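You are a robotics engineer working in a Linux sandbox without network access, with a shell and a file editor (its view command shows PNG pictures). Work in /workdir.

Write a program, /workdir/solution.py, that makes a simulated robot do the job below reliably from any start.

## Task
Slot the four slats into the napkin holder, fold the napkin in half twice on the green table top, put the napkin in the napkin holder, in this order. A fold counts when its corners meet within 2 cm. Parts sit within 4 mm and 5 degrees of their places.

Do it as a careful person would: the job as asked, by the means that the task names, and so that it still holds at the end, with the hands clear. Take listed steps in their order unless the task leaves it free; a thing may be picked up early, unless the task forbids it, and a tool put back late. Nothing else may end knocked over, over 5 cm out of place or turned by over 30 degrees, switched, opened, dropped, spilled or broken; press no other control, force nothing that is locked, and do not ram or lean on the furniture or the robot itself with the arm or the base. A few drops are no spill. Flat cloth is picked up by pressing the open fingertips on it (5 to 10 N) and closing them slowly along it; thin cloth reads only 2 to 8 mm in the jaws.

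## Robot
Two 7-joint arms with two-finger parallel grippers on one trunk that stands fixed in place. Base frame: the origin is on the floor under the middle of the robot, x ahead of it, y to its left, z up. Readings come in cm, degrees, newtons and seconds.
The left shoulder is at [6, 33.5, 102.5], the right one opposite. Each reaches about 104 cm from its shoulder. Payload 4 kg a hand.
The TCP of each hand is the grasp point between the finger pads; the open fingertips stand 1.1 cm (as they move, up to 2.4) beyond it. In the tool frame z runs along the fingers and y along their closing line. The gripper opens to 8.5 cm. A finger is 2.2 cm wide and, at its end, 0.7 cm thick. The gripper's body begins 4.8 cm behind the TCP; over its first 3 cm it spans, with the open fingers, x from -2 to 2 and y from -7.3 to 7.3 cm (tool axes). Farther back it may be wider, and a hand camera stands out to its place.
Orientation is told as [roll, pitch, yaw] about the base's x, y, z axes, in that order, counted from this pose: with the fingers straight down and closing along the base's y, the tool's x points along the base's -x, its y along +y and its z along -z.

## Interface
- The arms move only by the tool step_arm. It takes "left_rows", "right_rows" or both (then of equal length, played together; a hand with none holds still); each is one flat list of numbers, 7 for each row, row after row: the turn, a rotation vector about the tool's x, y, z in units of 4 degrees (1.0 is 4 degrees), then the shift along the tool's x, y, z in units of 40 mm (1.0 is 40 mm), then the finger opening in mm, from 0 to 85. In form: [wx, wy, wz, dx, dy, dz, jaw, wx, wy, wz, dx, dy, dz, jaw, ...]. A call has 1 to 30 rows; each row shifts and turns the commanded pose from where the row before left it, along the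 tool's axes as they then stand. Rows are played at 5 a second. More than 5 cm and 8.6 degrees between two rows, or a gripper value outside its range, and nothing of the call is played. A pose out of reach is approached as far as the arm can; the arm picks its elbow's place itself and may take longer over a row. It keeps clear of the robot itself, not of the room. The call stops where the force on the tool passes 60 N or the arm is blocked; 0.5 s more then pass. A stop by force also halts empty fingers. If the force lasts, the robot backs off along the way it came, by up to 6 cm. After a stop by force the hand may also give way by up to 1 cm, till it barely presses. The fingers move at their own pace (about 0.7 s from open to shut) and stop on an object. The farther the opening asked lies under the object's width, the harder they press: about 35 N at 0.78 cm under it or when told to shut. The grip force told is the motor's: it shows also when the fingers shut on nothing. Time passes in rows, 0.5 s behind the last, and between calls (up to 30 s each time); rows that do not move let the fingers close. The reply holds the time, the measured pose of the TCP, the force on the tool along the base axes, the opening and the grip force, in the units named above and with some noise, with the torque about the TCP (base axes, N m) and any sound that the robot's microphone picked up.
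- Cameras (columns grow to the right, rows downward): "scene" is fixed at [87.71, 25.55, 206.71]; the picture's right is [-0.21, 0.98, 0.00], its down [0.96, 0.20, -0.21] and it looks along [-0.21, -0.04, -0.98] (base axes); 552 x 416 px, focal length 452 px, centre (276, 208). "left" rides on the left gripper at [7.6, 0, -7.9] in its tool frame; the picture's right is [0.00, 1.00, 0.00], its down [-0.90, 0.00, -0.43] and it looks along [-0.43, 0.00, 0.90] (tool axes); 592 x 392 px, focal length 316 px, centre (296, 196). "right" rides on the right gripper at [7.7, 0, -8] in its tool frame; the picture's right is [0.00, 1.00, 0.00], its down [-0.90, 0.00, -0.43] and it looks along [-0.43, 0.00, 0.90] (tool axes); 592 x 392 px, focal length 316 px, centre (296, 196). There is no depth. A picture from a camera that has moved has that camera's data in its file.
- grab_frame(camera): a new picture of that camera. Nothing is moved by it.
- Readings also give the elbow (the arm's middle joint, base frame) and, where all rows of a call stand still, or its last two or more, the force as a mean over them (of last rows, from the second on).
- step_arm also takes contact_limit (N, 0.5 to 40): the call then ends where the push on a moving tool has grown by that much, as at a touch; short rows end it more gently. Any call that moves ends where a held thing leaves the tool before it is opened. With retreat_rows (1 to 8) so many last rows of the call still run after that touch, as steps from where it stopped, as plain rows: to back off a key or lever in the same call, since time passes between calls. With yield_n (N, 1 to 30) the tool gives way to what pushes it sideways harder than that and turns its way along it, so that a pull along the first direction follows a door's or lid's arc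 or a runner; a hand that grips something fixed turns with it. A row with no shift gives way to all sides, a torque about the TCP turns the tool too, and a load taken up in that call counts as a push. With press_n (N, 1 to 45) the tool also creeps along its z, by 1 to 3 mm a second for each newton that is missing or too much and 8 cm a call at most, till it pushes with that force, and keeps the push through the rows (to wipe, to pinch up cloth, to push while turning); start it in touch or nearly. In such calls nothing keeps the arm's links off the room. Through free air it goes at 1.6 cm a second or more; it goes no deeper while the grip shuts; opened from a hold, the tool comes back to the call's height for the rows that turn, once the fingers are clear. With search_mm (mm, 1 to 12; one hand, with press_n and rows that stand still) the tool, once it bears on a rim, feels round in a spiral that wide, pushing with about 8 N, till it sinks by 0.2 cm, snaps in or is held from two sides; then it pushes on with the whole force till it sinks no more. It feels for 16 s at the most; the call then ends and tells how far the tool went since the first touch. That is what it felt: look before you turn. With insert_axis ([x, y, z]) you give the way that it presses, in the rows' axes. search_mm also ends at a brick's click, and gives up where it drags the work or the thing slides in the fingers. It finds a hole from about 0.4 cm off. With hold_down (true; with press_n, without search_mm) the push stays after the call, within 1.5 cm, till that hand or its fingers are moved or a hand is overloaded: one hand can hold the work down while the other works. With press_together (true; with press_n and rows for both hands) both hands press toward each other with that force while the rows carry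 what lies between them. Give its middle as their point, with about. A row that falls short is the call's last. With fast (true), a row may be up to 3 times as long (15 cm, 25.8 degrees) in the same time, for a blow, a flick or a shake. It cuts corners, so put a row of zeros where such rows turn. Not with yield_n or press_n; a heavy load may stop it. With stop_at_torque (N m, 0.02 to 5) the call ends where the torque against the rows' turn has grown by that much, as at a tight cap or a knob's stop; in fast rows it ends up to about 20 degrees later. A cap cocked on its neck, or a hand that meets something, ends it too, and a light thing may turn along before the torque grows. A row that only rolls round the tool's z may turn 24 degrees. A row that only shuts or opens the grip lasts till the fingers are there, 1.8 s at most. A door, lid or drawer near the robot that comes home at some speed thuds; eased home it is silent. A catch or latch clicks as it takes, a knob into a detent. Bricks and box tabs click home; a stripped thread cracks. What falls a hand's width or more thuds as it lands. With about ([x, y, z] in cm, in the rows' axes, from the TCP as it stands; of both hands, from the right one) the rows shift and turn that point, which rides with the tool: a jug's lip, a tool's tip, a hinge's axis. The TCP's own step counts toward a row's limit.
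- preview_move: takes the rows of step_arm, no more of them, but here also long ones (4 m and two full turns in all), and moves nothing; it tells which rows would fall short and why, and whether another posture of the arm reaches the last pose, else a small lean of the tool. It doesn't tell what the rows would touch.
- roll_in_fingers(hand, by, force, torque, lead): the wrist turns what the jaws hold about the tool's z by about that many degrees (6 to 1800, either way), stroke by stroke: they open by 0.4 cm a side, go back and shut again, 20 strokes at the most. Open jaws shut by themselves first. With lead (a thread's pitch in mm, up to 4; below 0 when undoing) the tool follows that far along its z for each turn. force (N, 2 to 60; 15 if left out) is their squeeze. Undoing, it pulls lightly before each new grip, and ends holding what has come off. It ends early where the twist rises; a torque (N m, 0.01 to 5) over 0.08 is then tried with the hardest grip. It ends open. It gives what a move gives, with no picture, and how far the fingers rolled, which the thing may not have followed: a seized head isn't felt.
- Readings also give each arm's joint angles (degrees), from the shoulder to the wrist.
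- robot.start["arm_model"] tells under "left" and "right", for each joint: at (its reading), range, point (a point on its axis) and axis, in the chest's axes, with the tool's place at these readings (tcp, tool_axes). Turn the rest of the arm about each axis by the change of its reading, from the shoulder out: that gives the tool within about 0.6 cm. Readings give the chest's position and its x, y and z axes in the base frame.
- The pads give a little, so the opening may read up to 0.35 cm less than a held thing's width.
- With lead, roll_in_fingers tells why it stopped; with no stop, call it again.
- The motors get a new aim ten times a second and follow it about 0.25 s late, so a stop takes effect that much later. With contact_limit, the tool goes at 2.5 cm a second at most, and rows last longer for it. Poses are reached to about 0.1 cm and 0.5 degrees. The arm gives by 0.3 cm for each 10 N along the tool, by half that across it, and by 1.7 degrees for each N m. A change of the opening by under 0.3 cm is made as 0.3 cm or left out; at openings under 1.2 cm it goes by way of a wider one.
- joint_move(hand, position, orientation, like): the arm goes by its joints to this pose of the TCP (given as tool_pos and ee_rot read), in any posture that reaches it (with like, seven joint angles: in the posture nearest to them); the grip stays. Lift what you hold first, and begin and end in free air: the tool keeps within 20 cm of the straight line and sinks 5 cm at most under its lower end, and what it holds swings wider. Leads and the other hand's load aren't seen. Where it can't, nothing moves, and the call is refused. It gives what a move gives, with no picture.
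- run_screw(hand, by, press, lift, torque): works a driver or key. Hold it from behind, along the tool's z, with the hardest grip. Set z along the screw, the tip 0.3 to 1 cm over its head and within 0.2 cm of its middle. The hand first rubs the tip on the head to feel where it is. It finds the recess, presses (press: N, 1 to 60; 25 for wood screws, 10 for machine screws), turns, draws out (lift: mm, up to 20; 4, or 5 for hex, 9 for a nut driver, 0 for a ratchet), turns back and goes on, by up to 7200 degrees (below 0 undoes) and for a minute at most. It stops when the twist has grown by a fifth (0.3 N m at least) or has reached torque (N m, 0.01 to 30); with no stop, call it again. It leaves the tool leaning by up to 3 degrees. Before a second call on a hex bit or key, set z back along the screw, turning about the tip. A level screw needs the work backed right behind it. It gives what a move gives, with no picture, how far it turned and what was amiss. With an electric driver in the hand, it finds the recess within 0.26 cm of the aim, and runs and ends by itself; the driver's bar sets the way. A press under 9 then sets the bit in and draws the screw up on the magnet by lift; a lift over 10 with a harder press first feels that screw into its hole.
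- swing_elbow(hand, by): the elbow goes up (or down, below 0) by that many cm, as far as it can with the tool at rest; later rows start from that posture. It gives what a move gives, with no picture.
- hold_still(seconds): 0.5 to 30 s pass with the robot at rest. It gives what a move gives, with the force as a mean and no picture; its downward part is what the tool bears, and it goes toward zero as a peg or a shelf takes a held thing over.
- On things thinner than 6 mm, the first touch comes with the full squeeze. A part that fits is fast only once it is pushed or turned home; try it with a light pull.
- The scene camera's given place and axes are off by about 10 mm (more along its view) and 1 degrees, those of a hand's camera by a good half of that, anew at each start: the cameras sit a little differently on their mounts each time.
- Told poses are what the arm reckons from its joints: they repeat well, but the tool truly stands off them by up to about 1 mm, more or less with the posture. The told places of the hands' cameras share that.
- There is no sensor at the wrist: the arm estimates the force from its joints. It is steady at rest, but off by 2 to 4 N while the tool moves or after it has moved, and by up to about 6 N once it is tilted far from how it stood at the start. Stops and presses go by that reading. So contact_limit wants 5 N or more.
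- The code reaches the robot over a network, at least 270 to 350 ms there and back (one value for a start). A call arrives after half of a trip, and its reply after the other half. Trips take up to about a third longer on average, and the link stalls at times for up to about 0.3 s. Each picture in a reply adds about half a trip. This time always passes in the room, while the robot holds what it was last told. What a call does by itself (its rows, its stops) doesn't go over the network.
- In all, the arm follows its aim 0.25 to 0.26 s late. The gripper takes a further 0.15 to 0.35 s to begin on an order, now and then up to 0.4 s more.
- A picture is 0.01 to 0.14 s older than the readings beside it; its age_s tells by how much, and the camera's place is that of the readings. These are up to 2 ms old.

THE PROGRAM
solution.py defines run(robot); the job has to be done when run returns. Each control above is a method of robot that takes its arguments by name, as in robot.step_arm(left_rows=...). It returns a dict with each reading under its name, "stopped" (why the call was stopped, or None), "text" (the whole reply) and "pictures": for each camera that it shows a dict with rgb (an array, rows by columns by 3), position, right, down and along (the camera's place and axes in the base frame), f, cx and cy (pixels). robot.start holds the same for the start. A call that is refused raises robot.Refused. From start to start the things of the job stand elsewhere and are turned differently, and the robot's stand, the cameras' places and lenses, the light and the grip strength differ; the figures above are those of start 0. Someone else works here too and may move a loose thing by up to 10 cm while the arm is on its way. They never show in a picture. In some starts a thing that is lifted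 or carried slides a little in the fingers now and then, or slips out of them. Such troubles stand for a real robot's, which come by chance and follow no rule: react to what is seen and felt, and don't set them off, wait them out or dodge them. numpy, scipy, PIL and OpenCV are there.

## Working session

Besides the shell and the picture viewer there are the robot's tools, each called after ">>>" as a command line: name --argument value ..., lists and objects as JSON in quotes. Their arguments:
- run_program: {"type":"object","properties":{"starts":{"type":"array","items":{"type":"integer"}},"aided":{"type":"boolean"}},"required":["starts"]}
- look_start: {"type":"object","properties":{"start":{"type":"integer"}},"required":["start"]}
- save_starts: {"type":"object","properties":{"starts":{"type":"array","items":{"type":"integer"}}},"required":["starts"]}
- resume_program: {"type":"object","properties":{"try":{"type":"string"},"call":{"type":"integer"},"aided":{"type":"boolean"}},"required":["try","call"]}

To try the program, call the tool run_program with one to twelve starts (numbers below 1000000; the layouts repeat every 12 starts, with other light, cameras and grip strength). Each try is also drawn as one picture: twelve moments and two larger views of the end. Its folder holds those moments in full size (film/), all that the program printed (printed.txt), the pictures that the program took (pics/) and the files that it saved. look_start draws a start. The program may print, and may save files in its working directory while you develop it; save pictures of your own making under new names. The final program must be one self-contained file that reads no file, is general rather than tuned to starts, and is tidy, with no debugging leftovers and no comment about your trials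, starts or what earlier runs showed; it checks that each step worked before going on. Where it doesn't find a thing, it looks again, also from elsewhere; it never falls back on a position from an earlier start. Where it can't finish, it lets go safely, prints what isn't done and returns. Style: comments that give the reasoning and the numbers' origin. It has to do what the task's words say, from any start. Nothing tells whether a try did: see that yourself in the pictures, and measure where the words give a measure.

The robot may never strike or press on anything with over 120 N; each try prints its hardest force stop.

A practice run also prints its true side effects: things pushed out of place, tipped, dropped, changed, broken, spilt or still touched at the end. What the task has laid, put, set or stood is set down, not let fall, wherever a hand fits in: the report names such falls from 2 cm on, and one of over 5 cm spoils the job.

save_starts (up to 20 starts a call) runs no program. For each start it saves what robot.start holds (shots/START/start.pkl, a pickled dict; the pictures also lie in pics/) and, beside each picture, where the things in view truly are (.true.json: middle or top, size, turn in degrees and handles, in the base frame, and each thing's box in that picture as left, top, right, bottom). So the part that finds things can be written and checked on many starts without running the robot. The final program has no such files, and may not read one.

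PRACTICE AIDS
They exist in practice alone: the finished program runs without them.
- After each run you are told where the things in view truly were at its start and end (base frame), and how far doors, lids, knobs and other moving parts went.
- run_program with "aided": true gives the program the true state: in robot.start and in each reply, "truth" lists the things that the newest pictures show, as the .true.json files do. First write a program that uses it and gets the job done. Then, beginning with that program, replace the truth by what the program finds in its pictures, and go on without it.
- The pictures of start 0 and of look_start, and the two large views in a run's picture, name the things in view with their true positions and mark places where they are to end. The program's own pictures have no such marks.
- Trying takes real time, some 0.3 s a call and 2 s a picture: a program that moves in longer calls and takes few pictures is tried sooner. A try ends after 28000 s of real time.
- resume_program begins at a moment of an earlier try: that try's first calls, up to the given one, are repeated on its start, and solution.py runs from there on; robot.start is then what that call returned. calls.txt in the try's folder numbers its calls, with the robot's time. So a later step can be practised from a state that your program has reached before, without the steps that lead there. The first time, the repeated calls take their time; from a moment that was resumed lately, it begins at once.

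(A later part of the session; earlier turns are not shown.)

```bash
cd /workdir; cat src/c_bench.py src/y_run.py; sed -n 120,150p src/b_vision.py
```

```text
# ---------------------------------------------------------------- the workplace

class Bench:
    """The robot at the table: moving about, looking, and what is known of table and holder."""

    def __init__(self, robot):
        self.robot, self.arms = robot, Arms(robot)
        # The mounts' errors as the robot's description gives them.
        self.cameras = {"scene": Camera(1.2, 1.0), "left": Camera(0.5, 0.6), "right": Camera(0.5, 0.6)}
        self.table = self.holder = None
        self.seated = []  # the holder's sides that have their slat
        self.cloth = None  # points of the table that the napkin covered at the start

    @property
    def level(self):
        """The height of the table top, 1 cm under the holder's floor."""
        return self.holder.place[2] - 1.0

    def go(self, ways, step=4.0):
        """A move through free air."""
        if not self.arms.follow(ways, step):
            raise Mishap("a move was cut short")

    def rest(self, *hands):
        """Before the shoulder and outward: clear of the table, the other arm and the scene camera's view."""
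        arms = self.arms
        for hand in hands:
            place = arms.shoulder[hand] + [33, 22 * SIDE[hand], -3]
            if np.linalg.norm(arms.pose(hand)[0] - place) > 3:
                arms.move(hand, (place, join_axes(50 * SIDE[hand]), 0 if arms.holds(hand) else 8.5))
                arms.reset_posture(hand)
            if np.linalg.norm(arms.pose(hand)[0] - place) > 3:
                self.go({hand: [(place, join_axes(50 * SIDE[hand]))]})

    def rise(self, hands, by, opening=None):
        """Lifts the hands, drawing each towards its shoulder as far as the arm needs for that."""
        arms, ways = self.arms, {}
        for hand in hands:
            place, axes = arms.pose(hand)
            inward = unit(azimuth_of(arms.shoulder[hand] - place))
            goals = [place + UP * by + inward * d for d in range(8)]
            goal = next((p for p in goals if arms.margin(hand, p, axes) > 0), goals[0])
            ways[hand] = [(goal, axes, arms.jaw[hand] if opening is None else opening)]
        arms.play(arms.rows(ways, 2.0))

    def let_go(self):
        """The last resort: shut hands go straight down till they touch, and open there. Low hands then come up."""
        arms = self.arms
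        shut = {hand: arms.pose(hand) for hand in HANDS if arms.jaw[hand] == 0}
        if shut:
            ways = {hand: [(np.r_[place[:2], self.level + 3.2], axes)] for hand, (place, axes) in shut.items()}
            arms.play(arms.rows(ways, 1.0), contact_limit=8)
            arms.grip(shut, *[max(map(arms.width, shut)) + 1.5] * 4)
        low = [hand for hand in HANDS if self.table and arms.pose(hand)[0][2] < self.level + 11]
        if low:
            self.rise(low, 10)

    def look(self, camera):
        if camera != "scene":
            self.arms.settle()
        return View(self.cameras[camera], self.robot.grab_frame(camera=camera)["pictures"][camera])

    def look_at(self, hand, target, distance, slant=(0, 0), heading=None):
        """A picture of the target, with the line of sight leaning by `slant`, or as near to that as the arm reaches."""
        arms = self.arms
        outward = azimuth_of(target - arms.shoulder[hand])
        now = arms.angles(hand, *arms.pose(hand))[0]
        best = math.inf, None
        for extra, turn in itertools.product(range(-20, 61, 4), outward + np.arange(-150, 151, 15)):
            turn = turn if heading is None else heading
            sight = join_axes(turn, *(slant + unit(outward)[:2] * extra))
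            axes = np.c_[sight[:, 1], -sight[:, 0], sight[:, 2]] @ CAMERA_AXES.T
            place = target - sight[:, 2] * distance - axes @ CAMERA_PLACE
            # With the fingers near upright, the wrist stays well bent on the way from one view to the next.
            cost = abs(extra) + 0.5 * np.hypot(*split_axes(axes)[1:]) + 0.02 * abs(turn - now)
            if cost < best[0] and arms.margin(hand, place, axes) > 1.5 and place[2] > self.level + 13:
                best = cost, (place, axes, 8.5)
        if best[1]:
            self.rest(OTHER[hand])
            self.go({hand: [best[1]]})
            return self.look(hand)
        raise Mishap("a place cannot be looked at")

    def nearer_hand(self, target):
        return min(HANDS, key=lambda h: apart(target, self.arms.shoulder[h]))

    def search_holder(self):
        """The scene camera first, then the hand cameras from high up along the table."""
        self.rest(*HANDS)
        # Before anything is measured, the holder is taken to be at desk height, and its size tells the rest.
        level, doubt = (self.holder.place[2], 0.0) if self.table else (75.0, 4.0)
        for hand, ahead, aside in ((None, 0, 0), ("right", 65, 25), ("left", 65, -10), ("left", 65, 20)):
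            if hand:
                self.go({hand: [(self.arms.shoulder[hand] + [ahead - 25, aside, 12], join_axes(0, 40), 8.5)]})
            holder = find_holder(self.look(hand or "scene"), level, doubt, self.holder)
            self.rest(*HANDS)
            if holder:
                self.holder = holder
                return
        raise GiveUp("the napkin holder is not to be seen")

    def calibrate(self):
        """Finds the holder, the table's height and the three cameras' true mounts in one fit. Each hand sees the
        holder with four turns of the wrist, which tells a fault of the mount from one in the holder's place."""
        for _ in range(4):
            self.search_holder()
            views = []
            for hand in ("right", "left"):
                outward = azimuth_of(self.holder.place - self.arms.shoulder[hand])
                for turn, distance in ((-130, 40), (-50, 33), (30, 42), (110, 33)):
                    views.append(self.look_at(hand, self.holder.place, distance, heading=outward + turn * SIDE[hand]))
                    self.holder = find_holder(views[-1], self.holder.place[2], 2.0, self.holder) or self.holder
            for camera in self.cameras.values():
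                camera.fix = np.zeros(6)
            holder = fit(self.holder, views, [2, 2, 2, 0, 0, 3], (30, 22, 14, 10, 6, 4, 3, 2, 2),
                         [self.cameras[h] for h in HANDS], [(view, OpenFingers(*view.tool())) for view in views])
            self.rest(*HANDS)
            scene = self.look("scene")
            seen = fit(holder, [scene], np.zeros(6), (16, 12, 8, 5, 3, 2), [self.cameras["scene"]])
            # The arms' own errors set a view off by up to 2 pixels; more than 4 mean that the holder was moved.
            singly = [fit(holder, [view], [0.2, 0.2, 0.2, 0, 0, 0.3], (4, 3, 2)) for view in views]
            if min(h.support[0] for h in singly + [seen]) > 0.4:
                self.holder = holder
                middle, sides, turn = rectangle(scene.on_level(np.argwhere(grow(scene.table_top(), 2))[:, ::-1], self.level))
                self.table = Thing(middle, turn_z(turn), [([0, 0, -1.5], [*sides / 2, 1.5])])
                cells = self.table_cells(0.0, pitch=1.0)
                self.cloth = cells[scene.shows(grow(grow(scene.blue, 6), -4), cells)]
                return
        raise GiveUp("the pictures of the holder do not agree")

    def table_cells(self, height, border=0.0, pitch=0.5):
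        """A grid over the table, at that height above it."""
        a, b = self.table.boxes[0, 1, :2] + border
        x, y = np.mgrid[-a:a:pitch, -b:b:pitch]
        return self.table.world(np.dstack([x, y, np.full(x.shape, height)]))

    def inside_rim(self, points):
        """How far the points lie from the table's nearest edge."""
        return (self.table.boxes[0, 1, :2] - np.abs(self.table.local(points)[..., :2])).min(-1)

    def taken_places(self):
        """Points of all that is wooden or red on the table; its own wooden edge shows up to 2.5 cm inside the rim."""
        cells, scene = self.table_cells(1.0), self.look("scene")
        taken = scene.shows(grow(grow(scene.wood | scene.red, -1), 1), cells) & (self.inside_rim(cells) > 2.5)
        return np.vstack([cells[taken], self.holder.world(np.mgrid[-12:13:2, -12:13:2, 0:1].reshape(3, -1).T)])

    def inspect_holder(self, hand=None):
        """Measures the holder from above and tells which of its sides have a slat seated. Returns the view."""
        for _ in range(3):
            view = self.look_at(hand or self.nearer_hand(self.holder.place), self.holder.place, 36)
            holder = fit(self.holder, [view], [1, 1, 0, 0, 0, 3])
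            if holder.support[0] < 0.6:
                holder = find_holder(view, self.holder.place[2], last=self.holder)
            if not holder:
                self.search_holder()
                continue
            moved = apart(holder.place, self.holder.place)
            # Seen from the holder's middle, a slat that stands 0.4 cm high shows 1 pixel further out.
            slats = [fit(holder.slot(k), [view], [0.05, 0.03, 0.03, 0, 0, 0], (3, 2)) for k in range(4)]
            self.seated = [k for k in range(4) if slats[k].support[0] > 0.38 and filled_share(slats[k], [view]) > 0.75]
            self.holder = fit(holder.filled(self.seated), [view], [0.3, 0.3, 0, 0, 0, 1], (4, 3, 2))
            if moved < 4:
                return view
        raise Mishap("the holder could not be measured")



# ---------------------------------------------------------------- the job

def run(robot):
    bench, folding = Bench(robot), None
    try:
        bench.calibrate()
        Slatting(bench).run()
        folding = Folding(bench)
        folding.run()
    except (GiveUp, Mishap) as reason:
        print(f"Not done ({reason}): {4 - len(bench.seated)} of the 4 slats, {2 - (folding.folds if folding else 0)} "
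              "of the 2 folds, and putting the napkin in the holder.")
    try:
        bench.let_go()
        bench.rest(*HANDS)
    except Mishap as reason:
        print(f"Not done ({reason}): drawing the hands back.")
class Thing:
    """A rigid thing made of boxes, each a (middle, half sizes) in the thing's own frame."""
    boxes = ()

    def __init__(self, place, axes, boxes=None):
        self.place, self.axes = np.array(place, float), axes
        self.boxes = self.boxes if boxes is None else np.array(boxes, float)
        self.support = None  # set by fit: for each view, the share of the outline found where it should be

    def world(self, points):
        return self.place + np.asarray(points) @ self.axes.T

    def local(self, points):
        return (points - self.place) @ self.axes

    def moved(self, change):
        return type(self)(self.world(change[:3]), self.axes @ turn_by(change[3:6]), self.boxes)

    def distance(self, points):
        excess = np.abs(self.local(points)[..., None, :] - self.boxes[:, 0]) - self.boxes[:, 1]
        return (np.linalg.norm(np.maximum(excess, 0), axis=-1) + np.minimum(excess.max(-1), 0)).min(-1)

    def edges(self, eye):
        """(start, end, outward) of each edge between a face that the eye sees and one that it doesn't."""
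        for middle, half in self.boxes:
            facing = np.array([eye - middle < -half, eye - middle > half])
            for (k, i, j), si, sj in itertools.product(((0, 1, 2), (1, 2, 0), (2, 0, 1)), (0, 1), (0, 1)):
                if facing[si, i] != facing[sj, j]:
                    out = np.zeros(3)
                    out[[i, j]] = 2 * si - 1, 2 * sj - 1
                    along = np.eye(3)[k] * (half[k] - 0.2)  # corners are blurred
```

```bash
cd /workdir; cat src/d_slats.py
```

```text
# ---------------------------------------------------------------- slats

class Grip:
    """The tool's pose in the frame of a slat."""

    def __init__(self, place, axes):
        self.place, self.axes = np.array(place, float), axes

    @classmethod
    def by_faces(cls, tilt):
        """From the top edge, the fingers leaning along the slat. They go as deep as the links behind the pads, which
        flare 3.2 cm from the tips, allow between slats. The place along the slat leaves its far end 0.7 cm inside the
        picture, whose border is 6.4 degrees ahead of the fingers; near 32 degrees that is the slat's middle."""
        c, s = math.cos(math.radians(tilt)), math.sin(math.radians(tilt))
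        height = 2.42 * c + 1.1 * s - (3.2 * c - 0.25 * s)
        axes = join_axes(0, tilt)
        camera = axes @ CAMERA_PLACE
        sight = camera[0] + (camera[2] + height) * math.tan(math.radians(tilt + 5))
        return cls([max(-4.0, 9.65 + 0.7 - sight), 0.0, 2.0 + height], axes)

    @classmethod
    def by_edges(cls, tilt):
        """For a slat that lies on its face: near one end, leaving the middle to the other hand, with the fingertips
        0.2 cm above the underside so as not to catch what it lies on."""
        axes = turn_by([-90, 0, 0]) @ join_axes(0, tilt)
        lowest = axes @ [-1.1 * (tilt > 0), 0, tip_reach(4.0)]
        return cls(np.array([5.5, -0.45 + 0.2, 0.0]) - lowest * [0.5, 1, 0], axes)

    @classmethod
    def between(cls, tool, slat):
        return cls(slat.local(tool[0]), slat.axes.T @ tool[1])

    def tool(self, slat, *opening):
        return (slat.world(self.place), slat.axes @ self.axes, *opening)

    def slat(self, tool):
        axes = tool[1] @ self.axes.T
        return Slat(tool[0] - axes @ self.place, axes)


def raised(slat, by, direction=UP):
    return Slat(slat.place + direction * by, slat.axes)


class Slatting:
    """Brings the slats into the holder, one at a time, each time starting from what is seen."""
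    TILTS = sorted(range(8, 54, 2), key=lambda tilt: abs(tilt - 31))
    # The height of a carried slat over the table. If it slides till it hangs by the pads' corners, one end sinks by
    # 4.5 cm; it then still clears the seated slats.
    CARRY = 10.0

    def __init__(self, bench):
        self.bench, self.arms = bench, bench.arms
        self.grips = {}  # how each hand last took a slat

    def run(self):
        bench, hand, reason = self.bench, None, "the slats do not stay in the holder"
        for _ in range(24):
            try:
                view = bench.inspect_holder(hand)
                if bench.seated and not self.within_reach(bench.holder, 0.8):
                    hand = self.fetch_holder()
                elif len(bench.seated) < 4:
                    hand = self.next_slat(view)
                else:
                    return
            except Mishap as mishap:
                hand, reason = None, mishap
                self.let_go()
        raise GiveUp(reason)

    # -- finding

    def loose_spots(self, views):
        """Places with red that is not a seated slat, those nearest the holder first, as they may be in the way."""
        bench = self.bench
        cells, seated = bench.table_cells(2.0, 1.0), [bench.holder.slot(k) for k in bench.seated]
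        red = np.any([v.shows(grow(grow(v.red & ~grow(v.cover(seated), 3), -1), 1), cells) for v in views], axis=0)
        spots = [rectangle(cells[patch & red])[0] for patch in patches(grow(red, 5), 1) if (patch & red).sum() > 20]
        return sorted(spots, key=lambda spot: apart(spot, bench.holder.place))

    def next_slat(self, holder_view):
        bench = self.bench
        spots = self.loose_spots([holder_view, bench.look("scene")])
        for attempt in range(3):
            for spot in spots:
                hand = bench.nearer_hand(spot)
                outward = azimuth_of(spot - self.arms.shoulder[hand])
                slants = [unit(outward + turn + 25 * attempt)[:2] * lean for turn, lean in ((65, 38), (-65, 38), (0, 0))]
                views = [bench.look_at(hand, spot, 31, slant) for slant in slants]
                slats = find_slats(views, spot, bench.level, [bench.holder.slot(k) for k in bench.seated])
                if slats:
                    return self.handle(slats)
            # An arm may have hidden them, or they were moved meanwhile.
            bench.rest(*HANDS)
            spots = self.loose_spots([bench.look("scene")])
        raise Mishap("a slat is missing")

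    # -- planning

    def reaches(self, hand, grip, slat, back=UP, spare=0.8):
        return all(self.arms.margin(hand, *grip.tool(raised(slat, by, back))) > spare for by in (0, 6.5))

    def clearance(self, points, others):
        return min(points[:, 2].min() - self.bench.level, *(thing.distance(points).min() for thing in others))

    def room_for(self, grip, slat, opening, back, others):
        """Whether the open hand can come in along `back`, and the slat be lifted, without touching anything."""
        place, axes = grip.tool(slat)
        points = place + gripper_points(opening) @ axes.T
        return (all(self.clearance(points + back * by, others) > 0.12 for by in (0, 1.5, 3, 5))
                and all(self.clearance(raised(slat, by).world(Slat.body), others) > -0.35 for by in (1, 2)))

    def seats(self, hand, grip, slot, spare=0.8):
        """Whether the hand reaches the slot, also with the slat pitched as it goes in."""
        return (self.reaches(hand, grip, slot, UP, spare)
                and self.reaches(hand, grip, raised(slot.moved([0, 0, 0, 0, -7, 0]), 3), 0 * UP, spare))

    def slots_for(self, hand, grip):
        """The empty sides, each with its direction, in which this hand can seat a slat held that way."""
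        bench = self.bench
        return [(k, way) for k in range(4) for way in (1, -1)
                if k not in bench.seated and self.seats(hand, grip, bench.holder.slot(k).flipped(way, 1))]

    def face_grips(self, slat):
        """(hand, grip, slat) for each way in which a hand reaches a slat that stands on its edge, the best first."""
        ways = [(hand, Grip.by_faces(tilt), slat.flipped(way, 1))
                for tilt, hand, way in itertools.product(self.TILTS, HANDS, (1, -1))]
        return [way for way in ways if slat.axes[2, 2] > 0.75 and self.reaches(*way, slat.axes[:, 2])]

    def within_reach(self, holder, spare):
        """Whether each empty side can be filled, and the hands need not lean onto the slats to lay the napkin in,
        which they would from 86 cm on."""
        ways = list(itertools.product(HANDS, map(Grip.by_faces, self.TILTS[::3]), (1, -1)))
        return max(apart(holder.place, shoulder) for shoulder in self.arms.shoulder.values()) < 87 - spare and all(
            any(self.seats(hand, grip, holder.slot(k).flipped(way, 1), spare) for hand, grip, way in ways)
            for k in range(4) if k not in self.bench.seated)

    def free_places(self):
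        """Upright poses that leave room for the hand, far enough inside the rim for a slat to topple. Bare table comes
        first, as a slat may wrinkle the napkin, and then nearness to the holder. None runs along the napkin's edge."""
        bench = self.bench
        taken, middles = bench.taken_places()[::3], bench.table_cells(2.0, -6.0, 2.5).reshape(-1, 3)
        slats = [Slat(middle, turn_z(turn)) for middle in middles for turn in range(10, 180, 20)
                 if max(apart(middle, shoulder) for shoulder in self.arms.shoulder.values()) < 95]
        slats = [slat for slat in slats if bench.inside_rim(slat.world(CUBE * Slat.boxes[0, 1])).min() > 5
                 and slat.distance(taken).min() > 5.5]
        slats.sort(key=lambda slat: ((slat.distance(bench.cloth) < 1).any(), apart(slat.place, bench.holder.place)))
        return [slat.flipped(way, 1) for slat in slats for way in (1, -1)]

    def relay_places(self):
        """The free places from which a hand can take a slat on to an empty side, with some reach to spare."""
        takers = [(hand, grip) for grip in map(Grip.by_faces, self.TILTS[::3]) for hand in HANDS
                  if self.slots_for(hand, grip)]
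        return [place for place in self.free_places() if any(
            self.reaches(hand, grip, place.flipped(way, 1), UP, 1.6) for hand, grip in takers for way in (1, -1))]

    def handle(self, slats):
        """Takes one of the slats a step on: into a side, to where the other hand reaches it, or back on its edge.
        Returns the hand that is left over the holder, if any."""
        bench = self.bench
        slats = [s.flipped(1, 1 if s.axes[2, 2] > 0 else -1) for s in slats]
        # Whatever lies on top goes first; of a row, the one that is nearest the robot.
        slats.sort(key=lambda s: (-round(s.place[2] - bench.level - 2.6), s.place[0]))
        jobs = [(s, [bench.holder] + [o for o in slats if o is not s]) for s in slats]
        holds = [(hand, grip, source) for slat, others in jobs for hand, grip, source in self.face_grips(slat)
                 if self.room_for(grip, source, 2.0, slat.axes[:, 2], others)]
        for hand, grip, source in holds:
            # If the last slat of the row is out of reach, the first one draws the rack nearer while it still can.
            row = [s for s in slats if (np.abs(source.local(s.place)) < [2.5, 11, 0.4]).all()]
            if not all(map(self.face_grips, row)):
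                inward = unit(azimuth_of(self.arms.shoulder[hand] - source.place))
                return self.drag(hand, grip, [source, raised(source, 2.2, inward)])
            sides = self.slots_for(hand, grip)
            if sides:
                self.seat(hand, self.take(hand, grip, source, 2.0), *sides[0])
                return hand
        places = self.relay_places()
        for (hand, grip, source), place in itertools.product(holds, places):
            if self.reaches(hand, grip, place):
                return self.stand(hand, self.take(hand, grip, source, 2.0), place)
        for slat, others in jobs:
            plan = self.edge_grip(slat, others)
            if plan:
                return self.turn_up(*plan, places)
        if slats[0].axes[2, 2] > 0.95 and 0.25 < slats[0].lowest() - bench.level < 0.8:  # the rack's floor is 0.5 cm high
            raise Mishap("a slat in the rack cannot be taken")
        return self.shift(*jobs[0])

    def edge_grip(self, slat, others):
        if abs(slat.axes[2, 1]) < 0.55:
            return None
        for tilt, opening, way, hand in itertools.product((0, 10, 20, 30), (5.6, 4.7), (1, -1), HANDS):
            grip, source = Grip.by_edges(tilt), slat.flipped(way, way if slat.axes[2, 1] > 0 else -way)
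            if self.reaches(hand, grip, source) and self.room_for(grip, source, opening, source.axes[:, 1], others):
                return hand, grip, source, opening
        return None

    # -- doing

    def close_on(self, hand, grip, slat, opening, freedom):
        """Comes over the slat, measures it once more from there, and grips it. Returns the grip as it came out."""
        bench, arms = self.bench, self.arms
        back = slat.axes[:, 1 if opening > 3 else 2]
        bench.go({hand: [grip.tool(raised(slat, 6.5, back), 6.5)]})
        view = bench.look(hand)
        slat = fit(slat, [view], freedom, (10, 6, 4, 3, 2))
        if slat.support[0] < 0.4 or filled_share(slat, [view]) < 0.85:
            raise Mishap("the slat is no longer where it was")
        bench.go({hand: [grip.tool(raised(slat, by, back), opening) for by in (6.0, 4.0, 3.7, 3.7)]})
        if not arms.move(hand, grip.tool(slat, opening), step=0.8, contact_limit=9):
            raise Mishap("the fingers met something")
        thickness = 4.0 if opening > 3 else 0.9
        arms.grip([hand], thickness + 0.4, 0, 0)
        if not thickness - 0.45 < arms.width(hand) < thickness + 0.3:
            raise Mishap("the slat is not in the fingers")
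        # The pads centre the slat and turn it square to themselves; along them it stays as it lay.
        found = Grip.between(arms.pose(hand), slat)
        closing = np.abs(grip.axes[:, 1]).round()
        turn = Rotation.from_matrix(found.axes @ grip.axes.T).as_rotvec(degrees=True)
        self.grips[hand] = Grip(found.place * (1 - closing), turn_by(turn * closing) @ grip.axes)
        return self.grips[hand]

    def take(self, hand, grip, slat, opening):
        bench = self.bench
        bench.rest(OTHER[hand])
        if self.arms.pose(hand)[0][2] < bench.level + 13:
            bench.rise([hand], 6)
        grip = self.close_on(hand, grip, slat, opening, [0.4, 0.2, 0.15, 1, 1, 1])
        bench.rise([hand], max(3.5, bench.level + self.CARRY - slat.lowest()))
        self.check_held(hand)
        return grip

    def check_held(self, hand):
        if self.arms.width(hand) < 0.45:
            raise Mishap("the slat slipped out")

    def carry(self, hand, grip, goal):
        """Over everything on the table, and bowed away from its near edge, beyond which a slat could not be saved."""
        bench, arms = self.bench, self.arms
        start, end, way = arms.pose(hand), grip.tool(goal), []
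        count = int(max(apart(start[0], end[0]) / 3.6, abs(arms.angles(hand, *start) - arms.angles(hand, *end)).sum() / 7)) + 2
        for share in np.linspace(0, 1, count + 1)[1:]:
            place, axes = arms.between(hand, start, end, share)
            bow = min(1.0, 4 * share, 4 - 4 * share) * max(0.0, 14 - bench.inside_rim(place))
            place = place + bench.table.axes[:, 0] * bow * min(1.0, apart(start[0], end[0]) / 30)
            place = place + UP * max(0.0, bench.level + self.CARRY - grip.slat((place, axes)).lowest()) * (share < 1)
            inward = unit(azimuth_of(arms.shoulder[hand] - place))
            way.append((place + inward * max(0.0, arms.posture(hand, place, axes)[0] - 72.6), axes))
        whole = arms.follow({hand: way}, 4.6)
        self.check_held(hand)
        if not whole:
            raise Mishap("the slat could not be carried there")

    def seat(self, hand, grip, side, way):
        """The slots taper by 2 mm on each side, but lengthwise there is 1 mm of play and no lead-in. So the near end
        goes in first, 3 mm short of its post; it is slid up to the post, which puts the far end right, and the far end
        is then lowered."""
        bench, arms = self.bench, self.arms
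        self.carry(hand, grip, raised(bench.holder.slot(side).flipped(way, 1), bench.level + self.CARRY - bench.holder.place[2]))
        view = bench.look(hand)
        self.check_held(hand)
        expected = grip.slat(view.tool())
        held = fit(expected, [view], [0.4, 0.1, 0.3, 0, 1, 0.3], (14, 9, 5, 3, 2))
        # A slat that sinks or turns in the fingers stays on the line of sight. Only its thickness in the picture tells
        # of that, to about 0.8 cm.
        slid = fit(held, [view], [2, 0.1, 2, 0, 15, 0.5], (5, 4, 3, 3, 2))
        if held.support[0] < 0.25 or apart(held.place, expected.place) > 1 or slid.lowest() < expected.lowest() - 1.3:
            self.grips[hand] = Grip.between(view.tool(), slid)
            raise Mishap("the slat has slid in the fingers")
        hidden = grow(view.cover([held]) | view.dark, 1)
        holder = fit(bench.holder, [view], [0.12, 0.12, 0, 0, 0, 0.15], (4, 3, 2), hidden=hidden)
        if holder.support[0] < 0.35:
            raise Mishap("the holder is no longer where it was")
        seen, slot = Grip.between(view.tool(), held), holder.slot(side).flipped(way, 1)

        def pose(short, height, pitch):
            """The near lower corner so far from the slot's end and above its floor."""
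            axes = slot.axes @ turn_by([0, -pitch, 0])
            corner = slot.world([short - Holder.SLOT_END, 0, height - 2.0])
            return seen.tool(Slat(corner + axes @ [9.65, 0, 2.0], axes))

        bench.go({hand: [pose(0.4, 5.0, 7), pose(0.4, 4.0, 7)]}, 1.5)
        # The end's face leans over the post by 1.1 cm x tan(pitch); 1 mm more makes sure of the touch.
        way_in = [pose(0.4, 2.1, 7)] * 2 + [pose(0.02 * pitch - 0.1, 2.1, pitch) for pitch in (7, 7, 5.5, 4, 2.5, 1, 0)]
        arms.move(hand, *way_in, pose(0.0, -0.5, 0), step=0.45, contact_limit=9)
        self.check_held(hand)
        if arms.pose(hand)[0][2] - pose(0, 0, 0)[0][2] > 1.0:
            raise Mishap("the slat does not go in")
        self.release(hand)

    def release(self, hand):
        self.arms.grip([hand], *(self.arms.width(hand) + more for more in (0.6, 1.5, 1.5)))
        self.bench.rise([hand], 4)
        self.bench.rise([hand], 6, 6.0)

    def stand(self, hand, grip, place):
        self.carry(hand, grip, raised(place, self.CARRY))
        self.arms.move(hand, grip.tool(raised(place, 2.2)), step=2.0)
        # A push levels a slat that has turned in the fingers.
        self.arms.move(hand, grip.tool(raised(place, -0.4)), step=0.45, contact_limit=8)
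        self.release(hand)

    def fetch_holder(self):
        """Takes the holder by a seated slat and slides it within reach, by as little of the 5 cm and 30 degrees that
        count as out of place as will do."""
        bench, holder = self.bench, self.bench.holder
        inward = [holder.axes.T @ unit(azimuth_of(shoulder - holder.place)) for shoulder in self.arms.shoulder.values()]
        changes = [np.r_[way * shift, 0, 0, turn] for way in inward for shift in range(14) for turn in range(-24, 25, 4)]
        for change in sorted(changes, key=lambda c: (np.linalg.norm(c[:3]) / 5) ** 4 + (c[5] / 30) ** 4):
            if not self.within_reach(holder.moved(change), 1.6):
                continue
            for tilt, hand, k, way in itertools.product(self.TILTS, HANDS, bench.seated, (1, -1)):
                grip = Grip.by_faces(tilt)
                slats = [holder.moved(change * share).slot(k).flipped(way, 1) for share in np.linspace(0, 1, 9)]
                if self.reaches(hand, grip, slats[0]) and self.reaches(hand, grip, slats[-1]):
                    self.drag(hand, grip, slats)
                    bench.holder = holder.moved(change)
                    return hand
        raise GiveUp("the holder stands out of reach")

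    def drag(self, hand, grip, slats):
        self.bench.rest(OTHER[hand])
        grip = self.close_on(hand, grip, slats[0], 2.0, [0.1, 0.1, 0.05, 0, 0, 0.5])
        self.arms.move(hand, *map(grip.tool, slats[1:]), step=0.5, contact_limit=20)
        self.release(hand)

    def turn_up(self, hand, grip, slat, opening, places):
        """A slat that lies on its face is lifted by its edges and rolled by 45 degrees; the other hand, leaning 45
        degrees the other way, takes it by its faces."""
        bench, arms, taker = self.bench, self.arms, OTHER[hand]
        grips = sorted((Grip.by_faces(t) for t in self.TILTS if t > 22), key=lambda g: not self.slots_for(taker, g))
        # Both arms reach best midway between the shoulders; 12 cm up, the leaning hands clear a filled holder.
        middle = (arms.shoulder["left"] + arms.shoulder["right"]) / 2
        meetings = sorted(bench.table_cells(12.0, -15.0, 3.0).reshape(-1, 3), key=lambda p: apart(p, middle + [62, 12, 0]))
        for second, meeting, turn in itertools.product(grips, meetings[:40], (0, 15, -15)):
            offered = Slat(meeting, turn_z(turn) @ turn_by([90 - 45 * SIDE[hand], 0, 0]))
            taken = offered.flipped(1, SIDE[hand])
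            if (self.reaches(hand, grip, offered, offered.axes[:, 1], 2.5)
                    and self.reaches(taker, second, taken, 2 * taken.axes[:, 2], 2.5)):
                break
        else:
            raise GiveUp("there is no room to turn a slat upright")
        grip = self.take(hand, grip, slat, opening)
        self.carry(hand, grip, offered)
        taken = grip.slat(arms.pose(hand)).flipped(1, SIDE[hand])
        bench.go({taker: [second.tool(raised(taken, 13, taken.axes[:, 2]), 6.5)]})
        self.check_held(hand)
        second = self.close_on(taker, second, taken, 2.6, [0.5, 0.5, 0.1, 1, 0.5, 5])
        place, axes = arms.pose(hand)
        arms.grip([hand], 4.8, 5.8, 5.8)
        bench.go({hand: [(place + offered.axes[:, 1] * by, axes) for by in (2.5, 6.5)]}, 2.0)
        bench.rest(hand)
        sides = self.slots_for(taker, second)
        if sides:
            self.seat(taker, second, *sides[0])
            return taker
        return self.set_down(taker, places)

    def shift(self, slat, others):
        """Where no finger fits beside the slat, a fingertip pressed on it draws it to where one does."""
        bench, arms = self.bench, self.arms
        hand = bench.nearer_hand(slat.place)
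        shifts = [unit(a) * d for d in (2.5, 5) for a in range(0, 360, 30)]
        room = [self.clearance(slat.world(Slat.body) + s + 0.3 * UP, others) + bool(self.edge_grip(raised(slat, 1, s), others))
                for s in shifts]
        shift, top = shifts[int(np.argmax(room))], slat.world(Slat.body)[np.abs(Slat.body[:, 0]) < 1]
        top = top[top[:, 2] > top[:, 2].max() - 0.3].mean(0) + 0.2 * UP
        outward = azimuth_of(top - arms.shoulder[hand])
        for tilt in range(0, 50, 5):
            axes = join_axes(outward, *unit(outward)[:2] * tilt)
            place = top - axes[:, 2] * tip_reach(0) + UP * 1.1 * abs(axes[2, 0])
            if min(arms.margin(hand, place + p, axes) for p in (shift, 8 * UP)) > 1:
                break
        bench.rest(OTHER[hand])
        bench.go({hand: [(place + 8 * UP, axes, 0), (place + 1.5 * UP, axes, 0)]})
        arms.move(hand, (place - 0.8 * UP, axes), step=0.45, contact_limit=6)
        arms.move(hand, (arms.pose(hand)[0] + shift, axes), step=0.5, press_n=5)
        bench.rise([hand], 10)

    def let_go(self):
        """After a mishap: the hands come up, and a slat still held is set down on clear table."""
        bench, arms = self.bench, self.arms
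        for hand in HANDS:
            height = arms.pose(hand)[0][2] - bench.level
            if height < 11:
                bench.rise([hand], 12 - height, 0 if arms.holds(hand) else max(arms.jaw[hand], 1.6))
        for hand in sorted(HANDS, key=arms.holds):
            for _ in range(3):
                try:
                    if arms.holds(hand):
                        self.set_down(hand, self.free_places())
                    bench.rest(hand)
                    break
                except Mishap:
                    bench.rise([hand], bench.level + 24 - arms.pose(hand)[0][2])
                    arms.reset_posture(hand)
            if arms.holds(hand):
                raise GiveUp("a slat cannot be set down")

    def set_down(self, hand, places):
        """Sets the slat down as it is held, upright or flat, on the first of the places that needs no wide turn."""
        grip = self.grips[hand]
        if self.arms.width(hand) > 3:
            places = [Slat(p.place - 1.55 * UP, p.axes @ turn_by([90, 0, 0])) for p in places]
        now = grip.slat(self.arms.pose(hand)).axes[:, 0]
        for place in sorted(places, key=lambda p: p.axes[:, 0] @ now < 0.4):
            if self.reaches(hand, grip, place):
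                return self.stand(hand, grip, place)
        raise Mishap("there is no room to set a slat down")
```

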